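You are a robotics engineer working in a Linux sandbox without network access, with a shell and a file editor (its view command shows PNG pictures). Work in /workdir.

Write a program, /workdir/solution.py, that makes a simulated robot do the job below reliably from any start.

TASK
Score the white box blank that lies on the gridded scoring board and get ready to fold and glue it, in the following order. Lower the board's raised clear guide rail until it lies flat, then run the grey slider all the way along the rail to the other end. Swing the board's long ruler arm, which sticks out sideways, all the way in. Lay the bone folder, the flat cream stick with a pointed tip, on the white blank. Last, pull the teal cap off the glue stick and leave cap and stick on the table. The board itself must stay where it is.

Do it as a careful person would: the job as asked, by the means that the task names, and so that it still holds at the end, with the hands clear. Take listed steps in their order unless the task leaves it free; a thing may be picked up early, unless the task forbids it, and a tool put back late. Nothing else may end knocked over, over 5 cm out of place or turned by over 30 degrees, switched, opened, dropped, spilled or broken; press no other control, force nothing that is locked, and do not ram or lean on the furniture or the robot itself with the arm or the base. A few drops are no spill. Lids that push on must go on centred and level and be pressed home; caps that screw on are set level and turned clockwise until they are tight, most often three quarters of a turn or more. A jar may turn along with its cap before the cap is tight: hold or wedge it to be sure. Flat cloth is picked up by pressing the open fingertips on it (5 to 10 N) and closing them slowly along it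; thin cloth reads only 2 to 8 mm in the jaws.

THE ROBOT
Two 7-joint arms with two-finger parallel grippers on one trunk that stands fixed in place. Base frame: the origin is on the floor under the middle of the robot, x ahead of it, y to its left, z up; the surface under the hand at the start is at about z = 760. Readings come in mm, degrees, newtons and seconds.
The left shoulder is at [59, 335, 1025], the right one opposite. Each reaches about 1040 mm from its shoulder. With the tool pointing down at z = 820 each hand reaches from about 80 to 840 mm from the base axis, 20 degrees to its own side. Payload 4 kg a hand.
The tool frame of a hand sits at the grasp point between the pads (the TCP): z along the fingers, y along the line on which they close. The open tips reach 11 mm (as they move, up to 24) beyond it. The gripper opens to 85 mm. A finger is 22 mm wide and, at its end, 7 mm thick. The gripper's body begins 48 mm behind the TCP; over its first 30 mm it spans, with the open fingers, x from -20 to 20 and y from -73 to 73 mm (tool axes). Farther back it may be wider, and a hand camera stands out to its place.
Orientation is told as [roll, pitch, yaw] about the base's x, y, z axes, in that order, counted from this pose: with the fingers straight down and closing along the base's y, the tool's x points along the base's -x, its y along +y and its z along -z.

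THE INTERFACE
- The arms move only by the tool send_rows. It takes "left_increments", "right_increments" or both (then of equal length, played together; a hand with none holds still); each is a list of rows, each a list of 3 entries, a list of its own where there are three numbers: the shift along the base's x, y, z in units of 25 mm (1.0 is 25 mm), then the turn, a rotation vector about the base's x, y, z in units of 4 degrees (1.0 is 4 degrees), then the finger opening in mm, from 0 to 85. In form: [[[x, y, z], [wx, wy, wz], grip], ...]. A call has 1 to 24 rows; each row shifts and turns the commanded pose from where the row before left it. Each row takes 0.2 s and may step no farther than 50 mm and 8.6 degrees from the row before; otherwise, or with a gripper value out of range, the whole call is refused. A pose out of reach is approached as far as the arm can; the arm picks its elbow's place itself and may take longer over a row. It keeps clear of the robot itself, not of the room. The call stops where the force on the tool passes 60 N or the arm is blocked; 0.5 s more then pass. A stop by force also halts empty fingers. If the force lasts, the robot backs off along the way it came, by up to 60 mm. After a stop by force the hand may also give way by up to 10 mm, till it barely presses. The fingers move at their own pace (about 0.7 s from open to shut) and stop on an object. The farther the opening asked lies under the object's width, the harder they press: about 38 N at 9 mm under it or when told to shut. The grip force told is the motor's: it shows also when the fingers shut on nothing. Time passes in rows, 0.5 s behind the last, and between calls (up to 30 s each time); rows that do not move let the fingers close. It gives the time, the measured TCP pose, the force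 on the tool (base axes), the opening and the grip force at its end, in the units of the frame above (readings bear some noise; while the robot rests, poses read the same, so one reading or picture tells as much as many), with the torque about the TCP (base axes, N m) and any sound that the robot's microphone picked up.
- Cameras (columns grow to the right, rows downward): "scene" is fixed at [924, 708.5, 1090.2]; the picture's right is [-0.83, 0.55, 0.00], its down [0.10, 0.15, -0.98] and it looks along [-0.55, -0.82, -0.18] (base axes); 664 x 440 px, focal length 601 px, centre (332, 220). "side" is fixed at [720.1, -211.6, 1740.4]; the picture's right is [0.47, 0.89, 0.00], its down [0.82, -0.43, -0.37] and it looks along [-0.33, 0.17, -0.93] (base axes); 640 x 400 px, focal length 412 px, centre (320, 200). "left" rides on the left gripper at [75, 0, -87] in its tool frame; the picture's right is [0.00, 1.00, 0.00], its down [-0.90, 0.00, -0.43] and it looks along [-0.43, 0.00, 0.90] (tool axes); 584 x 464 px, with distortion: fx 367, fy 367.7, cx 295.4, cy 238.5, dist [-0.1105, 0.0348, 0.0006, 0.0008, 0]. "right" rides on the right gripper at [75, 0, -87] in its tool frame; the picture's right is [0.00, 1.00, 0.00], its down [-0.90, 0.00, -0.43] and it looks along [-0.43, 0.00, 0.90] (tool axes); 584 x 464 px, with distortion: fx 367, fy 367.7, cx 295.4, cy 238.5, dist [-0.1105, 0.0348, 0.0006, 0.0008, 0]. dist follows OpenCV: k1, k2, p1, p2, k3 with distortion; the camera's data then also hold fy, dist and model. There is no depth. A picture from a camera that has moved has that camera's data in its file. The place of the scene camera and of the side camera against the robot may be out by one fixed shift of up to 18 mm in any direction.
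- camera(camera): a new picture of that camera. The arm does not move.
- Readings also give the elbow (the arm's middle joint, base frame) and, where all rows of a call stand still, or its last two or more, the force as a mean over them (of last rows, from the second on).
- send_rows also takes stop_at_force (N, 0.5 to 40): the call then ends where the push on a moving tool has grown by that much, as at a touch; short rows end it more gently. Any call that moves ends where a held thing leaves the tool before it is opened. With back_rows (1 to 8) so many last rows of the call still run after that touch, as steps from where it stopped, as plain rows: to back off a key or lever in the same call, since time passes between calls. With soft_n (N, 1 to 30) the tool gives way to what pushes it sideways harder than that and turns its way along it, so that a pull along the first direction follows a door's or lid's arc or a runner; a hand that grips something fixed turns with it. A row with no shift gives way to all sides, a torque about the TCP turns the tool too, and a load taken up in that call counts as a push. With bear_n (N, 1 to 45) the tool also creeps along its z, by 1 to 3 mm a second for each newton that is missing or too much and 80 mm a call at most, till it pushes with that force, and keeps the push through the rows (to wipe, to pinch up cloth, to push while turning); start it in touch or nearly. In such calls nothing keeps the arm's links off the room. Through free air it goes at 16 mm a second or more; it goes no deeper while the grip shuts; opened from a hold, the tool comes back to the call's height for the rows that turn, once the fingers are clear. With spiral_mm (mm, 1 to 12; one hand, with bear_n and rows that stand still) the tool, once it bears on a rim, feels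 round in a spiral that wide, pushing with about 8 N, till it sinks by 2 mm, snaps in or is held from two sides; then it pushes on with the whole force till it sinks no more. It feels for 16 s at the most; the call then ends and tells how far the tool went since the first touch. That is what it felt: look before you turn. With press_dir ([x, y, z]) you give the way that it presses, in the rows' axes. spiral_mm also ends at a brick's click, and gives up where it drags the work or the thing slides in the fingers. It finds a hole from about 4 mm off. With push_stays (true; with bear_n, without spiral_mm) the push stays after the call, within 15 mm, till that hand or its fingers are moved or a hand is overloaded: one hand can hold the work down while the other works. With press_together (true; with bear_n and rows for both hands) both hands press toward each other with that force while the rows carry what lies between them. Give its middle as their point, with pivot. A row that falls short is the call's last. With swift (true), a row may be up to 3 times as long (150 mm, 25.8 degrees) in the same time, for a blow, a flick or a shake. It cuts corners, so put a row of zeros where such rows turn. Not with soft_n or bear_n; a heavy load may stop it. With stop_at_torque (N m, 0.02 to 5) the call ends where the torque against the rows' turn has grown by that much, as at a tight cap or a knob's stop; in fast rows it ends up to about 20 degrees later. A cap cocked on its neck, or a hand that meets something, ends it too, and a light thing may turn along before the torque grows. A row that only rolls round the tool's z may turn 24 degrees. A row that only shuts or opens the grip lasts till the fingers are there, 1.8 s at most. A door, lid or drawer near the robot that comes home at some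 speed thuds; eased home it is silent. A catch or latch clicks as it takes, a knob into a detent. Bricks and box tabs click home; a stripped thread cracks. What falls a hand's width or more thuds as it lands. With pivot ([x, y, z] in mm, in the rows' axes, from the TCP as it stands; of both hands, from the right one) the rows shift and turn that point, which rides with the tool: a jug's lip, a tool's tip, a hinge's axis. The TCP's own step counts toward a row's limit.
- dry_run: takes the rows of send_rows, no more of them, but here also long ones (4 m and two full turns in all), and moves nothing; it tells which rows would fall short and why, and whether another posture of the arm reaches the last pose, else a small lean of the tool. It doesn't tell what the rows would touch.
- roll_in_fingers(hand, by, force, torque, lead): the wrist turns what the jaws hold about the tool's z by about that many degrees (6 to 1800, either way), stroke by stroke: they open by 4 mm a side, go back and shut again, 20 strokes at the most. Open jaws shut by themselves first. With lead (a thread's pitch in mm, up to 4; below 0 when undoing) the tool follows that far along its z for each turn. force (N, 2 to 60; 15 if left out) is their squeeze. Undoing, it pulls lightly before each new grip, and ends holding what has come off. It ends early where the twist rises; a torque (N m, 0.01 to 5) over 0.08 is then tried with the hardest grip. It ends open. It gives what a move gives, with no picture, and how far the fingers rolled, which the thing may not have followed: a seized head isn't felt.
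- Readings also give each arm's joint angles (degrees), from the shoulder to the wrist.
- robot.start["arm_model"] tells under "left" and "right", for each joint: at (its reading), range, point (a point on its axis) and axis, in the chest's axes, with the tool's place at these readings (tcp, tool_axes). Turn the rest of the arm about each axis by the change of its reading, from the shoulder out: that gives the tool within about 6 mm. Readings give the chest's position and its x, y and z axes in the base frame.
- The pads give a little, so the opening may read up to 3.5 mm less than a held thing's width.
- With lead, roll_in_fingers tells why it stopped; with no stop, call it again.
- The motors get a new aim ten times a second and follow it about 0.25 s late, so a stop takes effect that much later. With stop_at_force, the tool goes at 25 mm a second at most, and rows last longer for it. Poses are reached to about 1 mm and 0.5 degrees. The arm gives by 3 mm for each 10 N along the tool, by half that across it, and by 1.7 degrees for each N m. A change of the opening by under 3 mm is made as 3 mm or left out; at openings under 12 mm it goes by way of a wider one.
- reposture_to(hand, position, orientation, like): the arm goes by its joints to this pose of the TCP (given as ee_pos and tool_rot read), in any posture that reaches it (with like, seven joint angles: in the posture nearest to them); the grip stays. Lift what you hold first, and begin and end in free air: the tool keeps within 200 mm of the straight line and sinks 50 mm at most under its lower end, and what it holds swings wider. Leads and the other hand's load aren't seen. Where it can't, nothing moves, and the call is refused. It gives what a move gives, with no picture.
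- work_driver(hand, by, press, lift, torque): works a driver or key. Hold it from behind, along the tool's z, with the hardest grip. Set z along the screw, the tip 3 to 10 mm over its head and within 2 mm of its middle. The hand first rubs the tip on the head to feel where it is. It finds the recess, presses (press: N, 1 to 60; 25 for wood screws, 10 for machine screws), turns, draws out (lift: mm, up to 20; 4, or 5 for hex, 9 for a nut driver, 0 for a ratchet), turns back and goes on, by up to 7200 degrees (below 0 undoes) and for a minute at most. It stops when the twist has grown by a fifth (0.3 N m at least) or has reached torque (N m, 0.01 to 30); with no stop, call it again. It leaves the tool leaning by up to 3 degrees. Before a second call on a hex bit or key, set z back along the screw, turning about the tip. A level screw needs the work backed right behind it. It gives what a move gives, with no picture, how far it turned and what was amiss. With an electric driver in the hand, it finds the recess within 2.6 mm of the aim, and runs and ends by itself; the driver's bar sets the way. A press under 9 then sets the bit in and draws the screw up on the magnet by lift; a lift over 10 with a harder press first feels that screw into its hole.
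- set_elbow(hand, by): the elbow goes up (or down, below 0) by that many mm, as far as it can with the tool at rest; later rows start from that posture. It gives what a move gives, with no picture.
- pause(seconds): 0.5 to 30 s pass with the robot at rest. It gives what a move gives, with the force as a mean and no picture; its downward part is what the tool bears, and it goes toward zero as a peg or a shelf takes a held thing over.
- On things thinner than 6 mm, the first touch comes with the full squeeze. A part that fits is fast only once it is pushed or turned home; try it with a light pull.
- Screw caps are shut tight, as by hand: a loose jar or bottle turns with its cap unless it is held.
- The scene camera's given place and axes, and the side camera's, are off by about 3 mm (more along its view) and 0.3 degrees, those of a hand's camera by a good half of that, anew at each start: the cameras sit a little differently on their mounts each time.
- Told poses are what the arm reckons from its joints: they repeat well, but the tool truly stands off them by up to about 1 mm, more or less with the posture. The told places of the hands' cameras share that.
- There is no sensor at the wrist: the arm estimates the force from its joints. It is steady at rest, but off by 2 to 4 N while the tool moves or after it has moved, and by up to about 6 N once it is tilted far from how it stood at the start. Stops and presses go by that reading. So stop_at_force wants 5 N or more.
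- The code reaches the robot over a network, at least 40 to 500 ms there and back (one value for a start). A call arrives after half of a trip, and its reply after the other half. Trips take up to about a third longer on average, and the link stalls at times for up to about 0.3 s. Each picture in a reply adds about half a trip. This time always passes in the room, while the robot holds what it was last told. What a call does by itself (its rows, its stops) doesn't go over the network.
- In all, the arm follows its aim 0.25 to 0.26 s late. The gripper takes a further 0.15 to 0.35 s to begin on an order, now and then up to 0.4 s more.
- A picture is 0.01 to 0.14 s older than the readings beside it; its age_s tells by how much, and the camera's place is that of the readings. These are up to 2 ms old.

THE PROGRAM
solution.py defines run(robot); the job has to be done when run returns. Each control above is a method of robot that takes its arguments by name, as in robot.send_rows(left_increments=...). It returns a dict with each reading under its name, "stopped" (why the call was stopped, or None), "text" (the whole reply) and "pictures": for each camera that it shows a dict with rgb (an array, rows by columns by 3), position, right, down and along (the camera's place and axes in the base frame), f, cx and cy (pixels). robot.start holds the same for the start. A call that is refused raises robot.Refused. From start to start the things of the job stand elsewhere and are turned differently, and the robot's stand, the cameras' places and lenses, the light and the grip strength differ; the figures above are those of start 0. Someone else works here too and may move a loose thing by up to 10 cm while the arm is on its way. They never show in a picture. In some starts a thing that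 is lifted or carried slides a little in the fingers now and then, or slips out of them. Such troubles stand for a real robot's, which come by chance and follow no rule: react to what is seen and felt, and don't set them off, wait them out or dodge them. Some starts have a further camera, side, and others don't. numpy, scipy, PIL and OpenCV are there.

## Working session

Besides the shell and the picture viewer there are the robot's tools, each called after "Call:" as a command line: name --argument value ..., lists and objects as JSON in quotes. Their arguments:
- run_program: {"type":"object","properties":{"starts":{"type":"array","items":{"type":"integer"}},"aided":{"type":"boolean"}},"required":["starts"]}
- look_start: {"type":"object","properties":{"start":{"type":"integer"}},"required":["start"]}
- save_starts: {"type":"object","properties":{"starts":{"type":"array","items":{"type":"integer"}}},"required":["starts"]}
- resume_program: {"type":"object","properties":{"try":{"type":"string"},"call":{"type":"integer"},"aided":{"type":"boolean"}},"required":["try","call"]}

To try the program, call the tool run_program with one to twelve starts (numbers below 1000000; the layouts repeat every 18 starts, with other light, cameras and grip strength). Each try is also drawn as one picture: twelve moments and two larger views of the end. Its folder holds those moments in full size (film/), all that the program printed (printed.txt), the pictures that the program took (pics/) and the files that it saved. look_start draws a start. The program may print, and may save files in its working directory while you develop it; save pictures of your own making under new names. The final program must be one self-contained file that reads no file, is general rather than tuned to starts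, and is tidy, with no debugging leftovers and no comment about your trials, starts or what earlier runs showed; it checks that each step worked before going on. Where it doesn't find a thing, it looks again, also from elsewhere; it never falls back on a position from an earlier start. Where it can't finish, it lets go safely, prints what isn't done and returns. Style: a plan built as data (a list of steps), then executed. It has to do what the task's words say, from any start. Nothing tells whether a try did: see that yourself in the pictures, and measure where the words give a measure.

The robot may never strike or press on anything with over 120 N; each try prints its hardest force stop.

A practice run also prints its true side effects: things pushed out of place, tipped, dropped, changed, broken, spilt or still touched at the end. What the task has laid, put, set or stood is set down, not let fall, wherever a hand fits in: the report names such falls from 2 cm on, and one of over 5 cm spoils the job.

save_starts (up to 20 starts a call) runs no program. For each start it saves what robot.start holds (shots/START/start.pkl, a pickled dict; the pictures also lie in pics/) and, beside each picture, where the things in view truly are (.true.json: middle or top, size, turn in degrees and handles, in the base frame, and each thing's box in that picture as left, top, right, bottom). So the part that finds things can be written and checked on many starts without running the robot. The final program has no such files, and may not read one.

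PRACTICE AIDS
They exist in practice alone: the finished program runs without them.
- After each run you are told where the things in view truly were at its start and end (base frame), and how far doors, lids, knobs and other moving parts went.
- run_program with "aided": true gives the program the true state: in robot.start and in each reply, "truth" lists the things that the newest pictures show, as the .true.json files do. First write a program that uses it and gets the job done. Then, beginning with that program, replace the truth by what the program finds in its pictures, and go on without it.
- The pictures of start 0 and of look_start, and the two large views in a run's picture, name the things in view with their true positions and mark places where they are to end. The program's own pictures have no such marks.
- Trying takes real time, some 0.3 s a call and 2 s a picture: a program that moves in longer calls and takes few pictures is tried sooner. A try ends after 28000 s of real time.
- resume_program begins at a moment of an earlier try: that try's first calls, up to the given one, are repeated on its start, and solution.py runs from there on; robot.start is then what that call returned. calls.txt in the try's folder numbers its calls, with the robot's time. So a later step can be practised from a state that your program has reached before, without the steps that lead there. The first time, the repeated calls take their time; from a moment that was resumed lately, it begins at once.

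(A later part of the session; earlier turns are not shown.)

View /workdir/v/m.png

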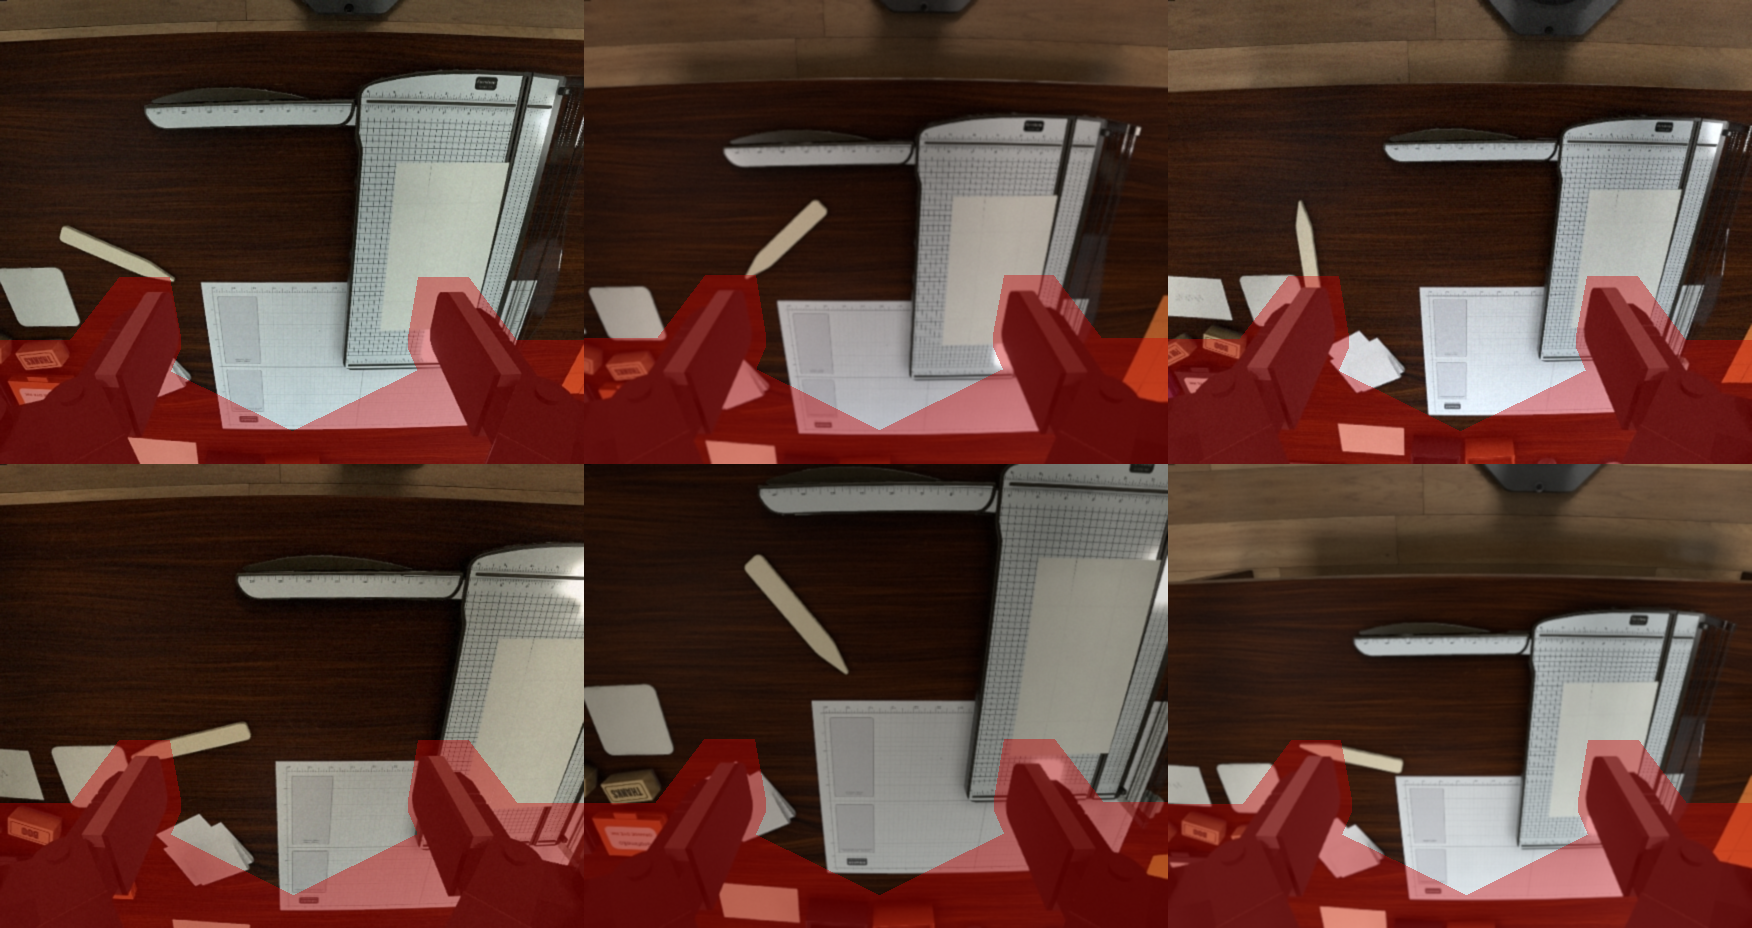

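```bash
cd /workdir && ls -la . src dev runs && cat src/a_head.py
```

```text
.:
total 68
drwxr-xr-x  9 agent agent 4096 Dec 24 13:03 .
drwxr-xr-x 22 root  root  4096 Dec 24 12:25 ..
-rw-r--r--  1 agent agent 1647 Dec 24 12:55 avg.py
drwxr-xr-x  2 agent agent 4096 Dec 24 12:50 dev
-rw-r--r--  1 agent agent 2089 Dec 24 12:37 geo.py
-rw-r--r--  1 agent agent  557 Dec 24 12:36 mont.py
drwxr-xr-x  2 agent agent 4096 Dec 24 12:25 pics
drwxr-xr-x  8 agent agent 4096 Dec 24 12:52 runs
drwxr-xr-x 20 agent agent 4096 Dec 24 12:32 shots
-rw-r--r--  1 agent agent 2863 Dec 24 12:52 solution.py
drwxr-xr-x  2 agent agent 4096 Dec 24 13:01 src
drwxr-xr-x  3 agent agent 4096 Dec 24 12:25 start0
-rw-r--r--  1 agent agent 1302 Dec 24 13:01 t1.py
-rw-r--r--  1 agent agent  639 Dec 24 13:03 t2.py
-rw-r--r--  1 agent agent  276 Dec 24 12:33 truth.py
drwxr-xr-x  2 agent agent 4096 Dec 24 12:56 v
-rw-r--r--  1 agent agent  547 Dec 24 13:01 vt.py

dev:
total 32
drwxr-xr-x 2 agent agent 4096 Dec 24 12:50 .
drwxr-xr-x 9 agent agent 4096 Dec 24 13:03 ..
-rw-r--r-- 1 agent agent 1126 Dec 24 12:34 e1.py
-rw-r--r-- 1 agent agent 1270 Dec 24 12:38 e2.py
-rw-r--r-- 1 agent agent 2331 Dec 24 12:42 e3.py
-rw-r--r-- 1 agent agent 2235 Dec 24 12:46 e4.py
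-rw-r--r-- 1 agent agent  708 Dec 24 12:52 e5.py
-rw-r--r-- 1 agent agent 2155 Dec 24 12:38 lib.py

runs:
total 32
drwxr-xr-x 8 agent agent 4096 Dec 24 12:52 .
drwxr-xr-x 9 agent agent 4096 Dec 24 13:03 ..
drwxr-xr-x 4 agent agent 4096 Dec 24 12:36 002_start0
drwxr-xr-x 4 agent agent 4096 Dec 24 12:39 003_start0
drwxr-xr-x 4 agent agent 4096 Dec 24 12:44 004_start0
drwxr-xr-x 4 agent agent 4096 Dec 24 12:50 005_start0
drwxr-xr-x 4 agent agent 4096 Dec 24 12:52 006_start0
drwxr-xr-x 4 agent agent 4096 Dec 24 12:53 007_start0

src:
total 32
drwxr-xr-x 2 agent agent  4096 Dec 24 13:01 .
drwxr-xr-x 9 agent agent  4096 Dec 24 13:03 ..
-rw-r--r-- 1 agent agent  5832 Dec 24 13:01 a_head.py
-rw-r--r-- 1 agent agent 13035 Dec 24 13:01 b_vision.py
"""Score a box blank on the scoring board and get ready to fold and glue it.

The things are found with the hand cameras by fitting their known shapes. PLAN, at the
end of the file, lists the steps; each has an action and a check that must pass before
the next step begins. Lengths are in mm, angles in degrees, forces in newtons.
"""
from collections import namedtuple

import cv2
import numpy as np
from scipy.ndimage import gaussian_filter1d
from scipy.spatial.transform import Rotation

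TABLE = 760.0


class Trouble(Exception):
    """A step cannot go on as it was planned."""


# ---------------------------------------------------------------- plane geometry

def heading(angle):
    """The level unit vector at this angle from the base's x."""
    return np.array([np.cos(np.radians(angle)), np.sin(np.radians(angle)), 0.0])


def wrap(angle, low=-180.0, period=360.0):
    """The same angle within the period that begins at low."""
    return (angle - low) % period + low


class Frame(namedtuple("Frame", "x y yaw")):
    """A place and heading on the table. Its own axes are u and v; heights stay as they are."""

    @property
    def axes(self):
        return np.array([heading(self.yaw), heading(self.yaw + 90), [0, 0, 1]])

    def place(self, points):
        return np.asarray(points, float) @ self.axes + [self.x, self.y, 0]

    def local(self, points):
        return (np.asarray(points, float) - [self.x, self.y, 0]) @ self.axes.T

    def child(self, u, v, yaw=0.0):
        return Frame(*self.place([u, v, 0])[:2], self.yaw + yaw)

    def distance_to(self, other):
        return float(np.hypot(self.x - other.x, self.y - other.y))


def box_distance(points, box):
    """How far points lie outside a box (u from, u to, v from, v to); below zero inside it."""
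    u, v = points[..., 0], points[..., 1]
    du, dv = np.maximum(box[0] - u, u - box[1]), np.maximum(box[2] - v, v - box[3])
    return np.hypot(np.maximum(du, 0), np.maximum(dv, 0)) + np.minimum(np.maximum(du, dv), 0)


def grid(u_from, u_to, v_from, v_to, z, step):
    u, v = np.meshgrid(np.arange(u_from, u_to, step), np.arange(v_from, v_to, step), indexing="ij")
    return np.stack([u, v, np.full(u.shape, z)], -1)


def outline(z, spacing, *lines):
    """Samples (u, v, z, normal) along polylines that have their lighter side on the left."""
    samples = []
    for line in lines:
        for a, b in zip(np.array(line[:-1], float), np.array(line[1:], float)):
            length = np.linalg.norm(b - a)
            count = max(1, round(length / spacing))
            du, dv = (b - a) / length
            samples += [[*(a + (b - a) * (i + 0.5) / count), z, -dv, du, 0] for i in range(count)]
    return np.array(samples)


# ---------------------------------------------------------------- the things' shapes

# The board's frame lies at its middle: u runs along the rail toward the end where the
# slider starts, and v runs across the board toward the rail's hinge.
BOARD_TOP = TABLE + 19.0
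BOARD_BOX = (-190, 190, -92, 121)
BOARD_EDGES = outline(
    BOARD_TOP, 5,
    [(-108, -78), (168, -78)], [(-164, -83), (-132, -83)],
    [(-185.3, 66), (-185.4, 25), (-183.6, -10), (-182, -30), (-179.5, -45), (-174, -70)],
    [(-159.5, -72), (-159.5, 66)], [(-156.3, 66), (-156.3, -72)],
    [(174.5, -70), (174.5, 66)], [(178.5, 66), (178.5, -70)],
    [(-183, 32), (-183, 49)], [(-171.5, 49), (-171.5, 32)],
    [(-106, 72.7), (-176, 72.7)], [(142, 72.7), (124, 72.7)],
    [(-176, 82.7), (-106, 82.7)], [(124, 82.7), (142, 82.7)])

RAIL_HINGE = (116.0, TABLE + 24.0)      # v and height of the hinge line
RAIL_TAB = (23.0, 53.0)                 # u of the rail's tab and a radius that lies on it
RAIL_TAB_TOP = TABLE + 23.0             # when the rail lies flat

SLIDER_V = 77.5
SLIDER_START, SLIDER_END = 158.0, -147.0
SLIDER_HALF_LENGTH = 14.0
SLIDER_PUSH_HEIGHT = TABLE + 29.3       # above the rail and below the slider's button
SLIDER_EDGES = np.vstack([
    outline(TABLE + 29, 1.5, [(-14, 4), (-14, -4)], [(14, -4), (14, 4)]),
    outline(TABLE + 36, 3, [(-6, -7), (6, -7)], [(8, -5), (8, 5)], [(6, 7), (-6, 7)], [(-8, 5), (-8, -5)])])

# The ruler's frame lies at its pivot with u along the arm; it swings toward its own v.
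RULER_PIVOT = (-145.0, -108.0)
RULER_SWING = 88.0
RULER_BOX = (-16, 188, -30, 12)
RULER_EDGES = outline(TABLE + 18, 4, [(10, -10.3), (180, -10.3)], [(165, 9.7), (10, 9.7)])
RULER_PUSH = (115.0, -31.2)             # where the shut fingertips touch its lip

BLANK_BOX = (-108, 108, -60, 60)
BLANK_EDGES = outline(BOARD_TOP + 0.5, 5, [(-108, 42), (-108, -60), (108, -60), (108, 42)])

# The folder's frame lies at its middle with u toward the point.
FOLDER_WIDTH, FOLDER_THICKNESS = 22.0, 6.0
FOLDER_CORNERS = [(-73, -10.8), (35, -10.8), (72, 0), (35, 10.8), (-73, 10.8)]
FOLDER_SIDES = [[(-67, -10.8), (31, -10.8)], [(31, 10.8), (-67, 10.8)]]
FOLDER_POINT = [[(39, -9.7), (69, -1.9)], [(69, 1.9), (39, 9.7)]]
FOLDER_HEEL = [[(-73, 7), (-73, -7)]]

# Upright cylinders from the bottom up: radius, foot, top, and whether the part is teal.
GLUE_WIDTH = 24.0
CAP_FOOT, CAP_HEIGHT, NECK_HEIGHT = 66.0, 26.0, 17.0
STICK_BODY = [(12, 0, 19, True), (12, 19, 56, False), (12, 56, CAP_FOOT, True)]
CAPPED_STICK = STICK_BODY + [(12, CAP_FOOT, CAP_FOOT + CAP_HEIGHT, True)]
OPEN_STICK = STICK_BODY + [(10, CAP_FOOT, CAP_FOOT + NECK_HEIGHT, False)]
LOOSE_CAP = [(12, 0, CAP_HEIGHT, True)]


def ruler_frame(board, swing):
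    return board.child(*RULER_PIVOT, swing - 90)


def folder_edges(surface):
    z = surface + FOLDER_THICKNESS - 1
    return np.vstack([outline(z, 5, *FOLDER_SIDES), outline(z, 2.5, *FOLDER_POINT, *FOLDER_HEEL)])


def tip_reach(opening):
    """How far the fingertips reach beyond the TCP; they swing out on arcs as they shut."""
    return np.sqrt(57.15 ** 2 - (opening / 2 - 6) ** 2) - 32.85
```

```bash
cd /workdir && cat src/b_vision.py
```

```text
# ---------------------------------------------------------------- vision

class View:
    """A hand camera's picture, with the part that the hand's own fingers hide marked."""

    def __init__(self, picture, tcp, rotation, opening):
        self.camera = picture
        self.rgb = cv2.GaussianBlur(picture["rgb"].astype(np.float32), (0, 0), 0.6)
        red, green, blue = np.moveaxis(cv2.GaussianBlur(self.rgb, (0, 0), 0.8), 2, 0)
        self.grey = self.rgb.mean(2)
        self.cream = np.log((red + green + 20) / (2 * blue + 20))
        self.teal = (np.minimum(green, blue) - red) / (np.maximum(green, blue) + 10) > 0.22
        self.clear = np.ones(self.grey.shape, np.float32)
        inner, tip = opening / 2 - 1, tip_reach(opening) + 1
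        pad = [(x, inner + y, tip - z) for x in (-12, 12) for y in (0, 12) for z in (0, 40)]
        link = [(x, y, z) for x in (-20, 20)
                for y, z in ((inner, tip - 38), (inner + 24, tip - 38), (74, -60), (0, -48))]
        for part in (pad, link):
            for side in (1, -1):
                pixels = self.project(tcp + (np.array(part) * [1, side, 1]) @ rotation.T, lens=False)
                cv2.fillConvexPoly(self.clear, cv2.convexHull(np.int32(pixels)), 0)
        self.clear = cv2.erode(self.clear, np.ones((13, 13)))

    def project(self, points, lens=True):
        camera = self.camera
        ray = points - camera["position"]
        depth = np.maximum(ray @ camera["along"], 1.0)
        x, y = ray @ camera["right"] / depth, ray @ camera["down"] / depth
        if lens:
            k1, k2, p1, p2, k3 = camera["dist"]
            r2 = np.minimum(x * x + y * y, 4.0)
            gain = 1 + r2 * (k1 + r2 * (k2 + r2 * k3))
            x, y = (x * gain + 2 * p1 * x * y + p2 * (r2 + 2 * x * x),
                    y * gain + 2 * p2 * x * y + p1 * (r2 + 2 * y * y))
        return np.stack([camera["cx"] + camera["f"] * x, camera["cy"] + camera["fy"] * y], -1)

    def on_plane(self, pixel, z):
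        """The point at height z that this pixel shows."""
        camera = self.camera
        matrix = np.array([[camera["f"], 0, camera["cx"]], [0, camera["fy"], camera["cy"]], [0, 0, 1]])
        x, y = cv2.undistortPoints(np.array([[pixel]], float), matrix, np.array(camera["dist"], float))[0, 0]
        ray = camera["along"] + x * camera["right"] + y * camera["down"]
        return camera["position"] + ray * (z - camera["position"][2]) / ray[2]

    def sample(self, points, *layers):
        """Whether each point is in sight, then each layer's values at the points."""
        pixels = np.clip(self.project(points), -99, 9999).astype(np.float32).reshape(len(points), -1, 2)
        seen, *values = (cv2.remap(layer, pixels, None, cv2.INTER_LINEAR) for layer in (self.clear, *layers))
        shape = points.shape[:-1]
        return [seen.reshape(shape) > 0.99] + [v.reshape(shape + v.shape[2:]) for v in values]

    def pixel_size(self, point):
        return np.linalg.norm(point - self.camera["position"]) / self.camera["f"]


Fit = namedtuple("Fit", "frame seen support")       # the shares of the shape in sight, and borne out


def edge_offsets(view, edges, frame, reach, by_tint):
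    """For each outline sample: is it in sight, is there an edge near it, and how far off is that."""
    step = 0.25
    points, normals = frame.place(edges[:, :3]), edges[:, 3:] @ frame.axes
    blur = max(0.6, 0.8 * view.pixel_size(points.mean(0)))
    margin, half = int(2.5 * blur / step), int(reach / step)
    offsets = np.arange(-half - margin, half + margin + 1) * step
    across = normals[:, None, None] * offsets[:, None, None]
    along = np.cross(normals, [0, 0, 1])[:, None, None] * np.linspace(-1.5, 1.5, 5)[:, None]
    seen, grey, cream = view.sample(points[:, None, None] + across + along, view.grey, view.cream)

    def rise(layer):
        return gaussian_filter1d(layer.mean(2), blur / step, order=1)[:, margin:-margin] * 2.5 * blur / step

    strength = rise(grey) / (0.15 * (grey.max((1, 2)) + 10))[:, None]
    if by_tint:
        pale = grey.min((1, 2)) > 0.45 * grey.max((1, 2))
        pale &= cream.max((1, 2)) < 0.5
        strength = np.where(pale[:, None], rise(cream) / 0.022, strength)
    offsets = offsets[margin:-margin]
    best = np.argmax(strength * (1 - 0.3 * (offsets / reach) ** 2), 1)
    seen = seen.all((1, 2))
    return seen, seen & (strength[np.arange(len(best)), best] > 1), offsets[best]


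def refine(view, edges, frame, by_tint=False, reaches=(6, 4, 2.5, 2.5)):
    """Move a frame until its outline lies on the picture's edges."""
    slopes = np.column_stack([edges[:, 3:5], np.radians(edges[:, 0] * edges[:, 4] - edges[:, 1] * edges[:, 3])])
    for reach in reaches:
        _, found, offsets = edge_offsets(view, edges, frame, reach, by_tint)
        shift = np.zeros(3)
        for scale in (reach, reach / 2, reach / 4, reach / 4):
            weights = found / (1 + ((offsets - slopes @ shift) / scale) ** 2) ** 2
            weighted = slopes.T * weights
            shift = np.linalg.solve(weighted @ slopes + np.diag([0.5, 0.5, 5]), weighted @ offsets)
        frame = frame.child(*shift)
    return Fit(frame, *agreement(view, edges, frame, by_tint))


def agreement(view, edges, frame, by_tint=False):
    """The share of an outline that is in sight, and the share of that which lies on an edge."""
    seen, found, offsets = edge_offsets(view, edges, frame, 3.0, by_tint)
    slack = 1.0 + 0.7 * view.pixel_size(frame.place(edges[:, :3].mean(0)))
    return seen.mean(), np.sum(found & (abs(offsets) < slack)) / max(seen.sum(), 1)


def search(view, edges, window, yaws, by_tint=False, keep=4):
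    """Slide and turn an outline over a window of the table and refine the best few matches."""
    step = 2.0
    radius = int(np.hypot(edges[:, 0], edges[:, 1]).max() / step) + 2
    border = radius * step
    points = grid(window[0] - border, window[1] + border, window[2] - border, window[3] + border, edges[0, 2], step)
    seen, grey, cream = view.sample(points, view.grey, view.cream)
    around = np.ones((5, 5))
    lightest = cv2.dilate(grey, around)

    def slope(layer):
        return np.dstack(np.gradient(cv2.GaussianBlur(layer, (0, 0), 0.8)))

    field = slope(grey) / (0.08 * (lightest + 10))[..., None]
    if by_tint:
        pale = (cv2.erode(grey, around) > 0.45 * lightest) & (cv2.dilate(cream, around) < 0.5)
        field = np.where(pale[..., None], slope(cream) / 0.015, field)
    field *= (cv2.erode(np.uint8(seen), around) / np.sqrt(1 + (field ** 2).sum(2)))[..., None]
    scores = []
    for yaw in yaws:
        axes = Frame(0, 0, yaw).axes
        cells = np.rint(edges[:, :3] @ axes / step).astype(int) + radius
        template = np.zeros((2 * radius + 1, 2 * radius + 1, 2), np.float32)
        np.add.at(template, (cells[:, 0], cells[:, 1]), (edges[:, 3:] @ axes)[:, :2])
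        scores.append(cv2.matchTemplate(np.float32(field), template, cv2.TM_CCORR))
    scores, fits = np.array(scores), []
    for _ in range(keep):
        k, i, j = np.unravel_index(np.argmax(scores), scores.shape)
        fits.append(refine(view, edges, Frame(*points[i + radius, j + radius, :2], yaws[k]), by_tint))
        alike = abs(wrap(yaws - yaws[k])) < 20
        scores[alike, max(i - 8, 0):i + 9, max(j - 8, 0):j + 9] = -np.inf
    return sorted(fits, key=lambda fit: -fit.seen * fit.support)


def scan(view, edges, frames):
    """The index of the frame at which an outline stands out best."""
    points = np.array([frame.place(edges[:, :3]) for frame in frames])
    normals = np.array([edges[:, 3:] @ frame.axes for frame in frames])
    gap = max(0.8, view.pixel_size(points.mean((0, 1))))
    seen_in, inside = view.sample(points + gap * normals, view.grey)
    seen_out, outside = view.sample(points - gap * normals, view.grey)
    contrast = (inside - outside) / (np.maximum(inside, outside) + 60) * (seen_in & seen_out)
    return int(np.argmax(gaussian_filter1d(contrast.sum(1), 1.5)))


def find_board(view):
    fit = search(view, BOARD_EDGES, (350, 750, -250, 250), np.arange(-45, 45.1, 1.5), keep=2)[0]
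    return fit.frame if fit.seen > 0.5 and fit.support > 0.55 else None


def track_board(view, board):
    """The board's frame as this view shows it, or None if the view does not bear it out."""
    fit = refine(view, BOARD_EDGES, board)
    return fit.frame if fit.seen > 0.15 and fit.support > 0.55 else None


def find_slider(view, board, near):
    """The slider's u on the lowered rail, if it stands within 30 mm of near."""
    places = np.arange(near - 30, near + 30, 0.2)
    frames = [board.child(u, SLIDER_V) for u in places]
    best = scan(view, SLIDER_EDGES, frames)
    seen, support = agreement(view, SLIDER_EDGES, frames[best])
    return places[best] if seen > 0.8 and support > 0.3 else None


def find_ruler(view, board):
    """How far the ruler is swung in."""
    swings = np.arange(-4, RULER_SWING + 4, 0.1)
    frames = [ruler_frame(board, swing) for swing in swings]
    best = scan(view, RULER_EDGES, frames)
    seen, support = agreement(view, RULER_EDGES, frames[best])
    return swings[best] if seen > 0.4 and support > 0.6 else None


def find_blank(view, board):
    window = (board.x - 80, board.x + 80, board.y - 60, board.y + 80)
    fit = search(view, BLANK_EDGES, window, board.yaw + np.arange(-21, 21.1, 1.5), by_tint=True, keep=3)[0]
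    return fit.frame if fit.seen > 0.6 and fit.support > 0.4 else None


def find_folder(view, board, window):
    """The folder's frame and the height of what it lies on, the table or the board."""
    best, best_score = None, 0.0
    for surface in (TABLE, BOARD_TOP):
        edges = folder_edges(surface)
        ends = [outline(edges[0, 2], 2.5, line) for line in FOLDER_POINT]
        for frame, seen, support in search(view, edges, window, np.arange(0, 360, 4.0), by_tint=True):
            beside_board = box_distance(board.local([frame.x, frame.y, 0]), BOARD_BOX)
            if beside_board > 60 if surface == BOARD_TOP else beside_board < 0:
                continue
            pointed = min(agreement(view, end, frame, by_tint=True)[1] for end in ends)
            if seen > 0.7 and support > 0.65 and pointed > 0.35 and seen * support > best_score:
                best, best_score = (frame, surface), seen * support
    return best


def cylinder_match(view, parts, spot):
    """How well upright cylinders standing at spot explain the teal round them, from 0 to 1."""
    ring = np.array([heading(angle) for angle in range(0, 360, 15)])
    hulls = [view.project(np.vstack([ring * radius + [*spot, TABLE + z] for z in (foot, top)]))
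             for radius, foot, top, _ in parts]
    pixels = np.vstack(hulls)
    low = np.maximum(pixels.min(0).astype(int) - 6, 0)
    high = np.minimum(pixels.max(0).astype(int) + 7, view.teal.shape[::-1])
    if (high - low < 12).any():
        return 0.0
    drawn = np.zeros((high - low)[::-1], np.uint8)
    for hull, part in zip(hulls, parts):
        corners = cv2.convexHull(np.int32((hull - low) * 16))
        cv2.fillConvexPoly(drawn, corners, 255 * part[3], cv2.LINE_AA, 4)
    area = np.s_[low[1]:high[1], low[0]:high[0]]
    expected, teal = drawn / 255, view.teal[area] * view.clear[area]
    return float(np.minimum(expected, teal).sum() / max(np.maximum(expected, teal).sum(), 1))


def find_cylinders(view, parts, near=None, within=np.inf):
    """Where a glue stick or cap of this build stands, and how well it matches."""
    _, _, stats, centres = cv2.connectedComponentsWithStats(np.uint8(view.teal * view.clear))
    moves = [heading(angle)[:2] for angle in range(0, 360, 45)]
    best, best_match = None, 0.0
    for centre in centres[1:][stats[1:, cv2.CC_STAT_AREA] > 60]:
        for height in (parts[-1][2] - 10, 10):
            spot = view.on_plane(centre, TABLE + height)[:2]
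            if near is not None and np.linalg.norm(spot - near[:2]) > within + 30:
                continue
            match = cylinder_match(view, parts, spot)
            for step in (8, 4, 4, 2, 2, 1, 1, 0.5, 0.25):
                match, spot = max([(match, spot)] + [(cylinder_match(view, parts, spot + step * move),
                                                      spot + step * move) for move in moves],
                                  key=lambda trial: trial[0])
            if match > best_match and (near is None or np.linalg.norm(spot - near[:2]) <= within):
                best, best_match = np.append(spot, TABLE), match
    return best, best_match


def bare_table(view, points, step):
    """For a grid of points on the table, how far each lies from anything that is not bare wood."""
    seen, rgb = view.sample(points, cv2.GaussianBlur(view.rgb, (0, 0), 1.5))
    grey = rgb.mean(2)
    brown = seen & (rgb[..., 0] > 1.15 * rgb[..., 2]) & (rgb[..., 0] > rgb[..., 1])
    if not brown.any():
        return np.zeros(grey.shape)
    bare = brown & (grey < 1.9 * np.percentile(grey[brown], 40) + 8)
    return cv2.distanceTransform(np.pad(np.uint8(bare), 1), cv2.DIST_L2, 5)[1:-1, 1:-1] * step
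```

```bash
cd /workdir && cat vt.py t1.py t2.py truth.py geo.py mont.py && cat dev/lib.py
```

```text
import sys,time
exec(open('src/a_head.py').read()+open('src/b_vision.py').read())
from truth import *
R0=np.diag([-1.,1.,-1.])
def ori(r): return Rotation.from_euler('xyz',r,degrees=True).as_matrix()@R0
def sview(st,h): return View(st['pictures'][h],np.array(st[h+'_ee_pos']),ori(st[h+'_tool_rot']),st[h+'_opening'])
def pview(p,op):
    # tool pose from the camera's
    Rc=np.array([p['right'],p['down'],p['along']]).T
    Tc=np.array([[0,1,0],[-0.902,0,-0.431],[-0.431,0,0.902]]).T
    R=Rc@Tc.T; return View(p,p['position']-R@[75,0,-87],R,op)
from vt import *
np.set_printoptions(precision=1,suppress=True,linewidth=200)
for s in map(int,sys.argv[1:]):
    st=start(s); T=truth(s); c=T['scoring board']['centre']; line=f'{s:3d}'
    for h in('right','left'):
        v=sview(st,h); t=time.time()
        f=search(v, BOARD_EDGES, (350, 750, -250, 250), np.arange(-45, 45.1, 1.5), keep=2)[0]
        line+=f' |{h[0]} B %4.1f %4.1f %4.1f (%.2f %.2f)'%(f.frame.x-c[0],f.frame.y-c[1],f.frame.yaw,f.seen,f.support)
        B=f.frame
        bl=search(v, BLANK_EDGES, (B.x - 80, B.x + 80, B.y - 60, B.y + 80), B.yaw + np.arange(-21, 21.1, 1.5), by_tint=True, keep=3)[0]
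        line+=' bl %3.0f %3.0f %3.1f (%.2f %.2f)'%(*B.local([bl.frame.x,bl.frame.y,0])[:2],bl.frame.yaw,bl.seen,bl.support)
        if h=='right':
            r=find_ruler(v,B); line+=' ru %s'%(None if r is None else round(r,1))
            F=find_folder(v,B,(230,760,-620,100)); q=T['bone folder']
            line+=' F None' if F is None else ' F %4.1f %4.1f %4.1f %d'%(F[0].x-q['centre'][0],F[0].y-q['centre'][1],wrap(F[0].yaw-q['yaw']),F[1])
        else:
            g,m=find_cylinders(v,CAPPED_STICK); line+=' G %s %.2f'%((g-T['glue stick']['centre'])[:2],m)
            g,m=find_cylinders(v,OPEN_STICK); line+=' %.2f'%m
        line+=' %.1fs'%(time.time()-t)
    print(line)
from vt import *
ims=[]
for s in (1,4,5,8,11,12):
    st=start(s); T=truth(s); v=sview(st,'right'); q=T['bone folder']
    e=folder_edges(760)
    print(s,'true',q['centre'],q['yaw'],refine(v,e,Frame(*q['centre'][:2],q['yaw']),True))
    for f in search(v,e,(230,760,-620,100),np.arange(0,360,4.),True,keep=6):
        print('    ',np.round(f.frame),'%.2f %.2f'%(f.seen,f.support),[round(agreement(v,outline(765,2.5,l),f.frame,True)[1],2) for l in FOLDER_POINT+FOLDER_HEEL])
    im=v.rgb.copy(); im[v.clear==0]=im[v.clear==0]*0.6+[80,0,0]; ims.append(im[...,::-1])
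cv2.imwrite('v/m.png',np.vstack([np.hstack(ims[:3]),np.hstack(ims[3:])]))
import json,glob,pickle
def truth(s):
    d={}
    for f in sorted(glob.glob(f'shots/{s}/pics/*.true.json')):
        for t in json.load(open(f))['things']:
            d.setdefault(t['name'],t)
    return d
def start(s): return pickle.load(open(f'shots/{s}/start.pkl','rb'))
import numpy as np, cv2, json, pickle
def load(f):
    if f.endswith('.pkl'): return pickle.load(open(f,'rb'))
    p=json.load(open(f[:-4]+'.json')); p={k:(np.array(v) if isinstance(v,list) else v) for k,v in p.items()}
    p['rgb']=cv2.imread(f)[...,::-1].copy(); return p
def project(p,X):
    d=np.asarray(X,float)-p['position']; z=d@p['along']; x=d@p['right']/z; y=d@p['down']/z
    if 'dist' in p:
        k1,k2,p1,p2,k3=p['dist']; r=x*x+y*y; s=1+r*(k1+r*(k2+r*k3))
        x,y=x*s+2*p1*x*y+p2*(r+2*x*x), y*s+p1*(r+2*y*y)+2*p2*x*y
    u=np.stack([p['cx']+p['f']*x,p['cy']+p.get('fy',p['f'])*y],-1)
    return np.where((z>1)[...,None],u,-1e4)
def ray(p,uv):
    uv=np.asarray(uv,float).reshape(-1,1,2)
    K=np.array([[p['f'],0,p['cx']],[0,p.get('fy',p['f']),p['cy']],[0,0,1]])
    n=cv2.undistortPoints(uv,K,np.array(p.get('dist',np.zeros(5)),float)).reshape(-1,2)
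    return n[:,:1]*p['right']+n[:,1:]*p['down']+p['along']
def hit(p,uv,ax,val):
    d=ray(p,uv); t=(val-p['position'][ax])/d[:,ax]; return p['position']+d*t[:,None]
def ortho(p,o,a,b,ar,br,res,grid=10,lab=True):
    A=np.arange(ar[0],ar[1],res); B=np.arange(br[0],br[1],res)
    X=np.array(o,float)+A[None,:,None]*np.array(a,float)+B[:,None,None]*np.array(b,float)
    u=project(p,X).astype(np.float32); im=cv2.remap(p['rgb'],u[...,0],u[...,1],cv2.INTER_CUBIC)[...,::-1].copy()
    if lab:
        im=(255*(im/255.)**0.7).astype(np.uint8)
        ov=im.copy()
        for v in np.arange(np.ceil(ar[0]/grid)*grid,ar[1],grid):
            x=int(round((v-ar[0])/res)); cv2.line(ov,(x,0),(x,im.shape[0]),(0,255,255),1); cv2.putText(im,'%d'%v,(x+1,10),0,0.35,(0,0,255),1); cv2.putText(ov,'%d'%v,(x+1,10),0,0.35,(0,0,255),1)
        for v in np.arange(np.ceil(br[0]/grid)*grid,br[1],grid):
            y=int(round((v-br[0])/res)); cv2.line(ov,(0,y),(im.shape[1],y),(0,255,255),1); cv2.putText(im,'%d'%v,(1,y-1),0,0.35,(0,0,255),1); cv2.putText(ov,'%d'%v,(1,y-1),0,0.35,(0,0,255),1)
        im=cv2.addWeighted(im,0.75,ov,0.25,0)
    return im
def top(p,z,xr,yr,res,**k): return ortho(p,[0,0,z],[0,1,0],[1,0,0],yr,xr,res,**k)
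import sys,cv2,numpy as np
out=sys.argv[1]; cols=int(sys.argv[2]); sc=float(sys.argv[3]); fs=sys.argv[4:]
ims=[]
for f in fs:
    im=cv2.imread(f); 
    if ims: im=cv2.resize(im,ims[0].shape[1::-1],interpolation=cv2.INTER_CUBIC)
    else: im=cv2.resize(im,None,fx=sc,fy=sc,interpolation=cv2.INTER_CUBIC)
    cv2.putText(im,'/'.join(f.split('/')[-3::2])[:-4],(5,18),0,0.55,(0,255,255),1,cv2.LINE_AA); ims.append(im)
while len(ims)%cols: ims.append(np.zeros_like(ims[0]))
cv2.imwrite(out,np.vstack([np.hstack(ims[i:i+cols]) for i in range(0,len(ims),cols)]))
import numpy as np, cv2
from scipy.spatial.transform import Rotation as Rot
R0=np.diag([-1.,1.,-1.])
def ori(r=0,p=0,y=0): return Rot.from_euler('xyz',[r,p,y],degrees=True).as_matrix()@R0
def rpy(R): return Rot.from_matrix(R@R0.T).as_euler('xyz',degrees=True)
class Bot:
    def __init__(s,robot):
        s.r=robot; s.last=robot.start
        s.grip={h:min(85.,s.last[h+'_opening']) for h in('left','right')}
    def pos(s,h): return np.array(s.last[h+'_ee_pos'],float)
    def R(s,h): return ori(*s.last[h+'_tool_rot'])
    def F(s,h): return np.array(s.last[h+'_wrist_force'],float)
    def rows(s,h,way,step,turn):
        p,R=s.pos(h),s.R(h); out=[]
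        for q,Q,g in way:
            q=p if q is None else np.array(q,float); Q=R if Q is None else Q
            if g is not None: s.grip[h]=g
            w=Rot.from_matrix(Q@R.T).as_rotvec(degrees=True); d=q-p
            n=max(1,int(np.ceil(max(np.linalg.norm(d)/step,np.linalg.norm(w)/turn))))
            out+=[[list(d/n/25),list(w/n/4),float(s.grip[h])]]*n
            p,R=q,Q
        return out
    def path(s,h,way,step=40,turn=8,still=0,tag='',**kw):
        rows=s.rows(h,way,step,turn)+[[[0,0,0],[0,0,0],float(s.grip[h])]]*still
        for i in range(0,len(rows),24):
            s.last=s.r.send_rows(**{h+'_increments':rows[i:i+24]},**kw)
            if s.last['stopped']: break
        s.show(h,tag)
        return s.last
    def move(s,h,p=None,R=None,g=None,**kw): return s.path(h,[(p,R,g)],**kw)
    def show(s,h,tag=''):
        L=s.last
        print(tag,h,'t',L.get('time_s'),L[h+'_ee_pos'],L[h+'_tool_rot'],'F',L[h+'_wrist_force'],'T',L[h+'_ft_torque'],'op',L[h+'_opening'],L[h+'_finger_force'],'stop',L['stopped'],L.get('sound',''))
    def pic(s,c,name=None):
        r=s.r.camera(camera=c); p=r['pictures'][c]
        if name:
            import pickle; pickle.dump(p,open(name+'.pkl','wb'))
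        return p
def tr(b,*names):
    for t in b.last.get('truth',[]) if not isinstance(b.last.get('truth'),dict) else b.last['truth']['things']:
        if any(n in t['name'] for n in names): print('   truth',t['name'],t['centre'],t.get('now',''),t.get('yaw',''),t.get('tilt',''))
```

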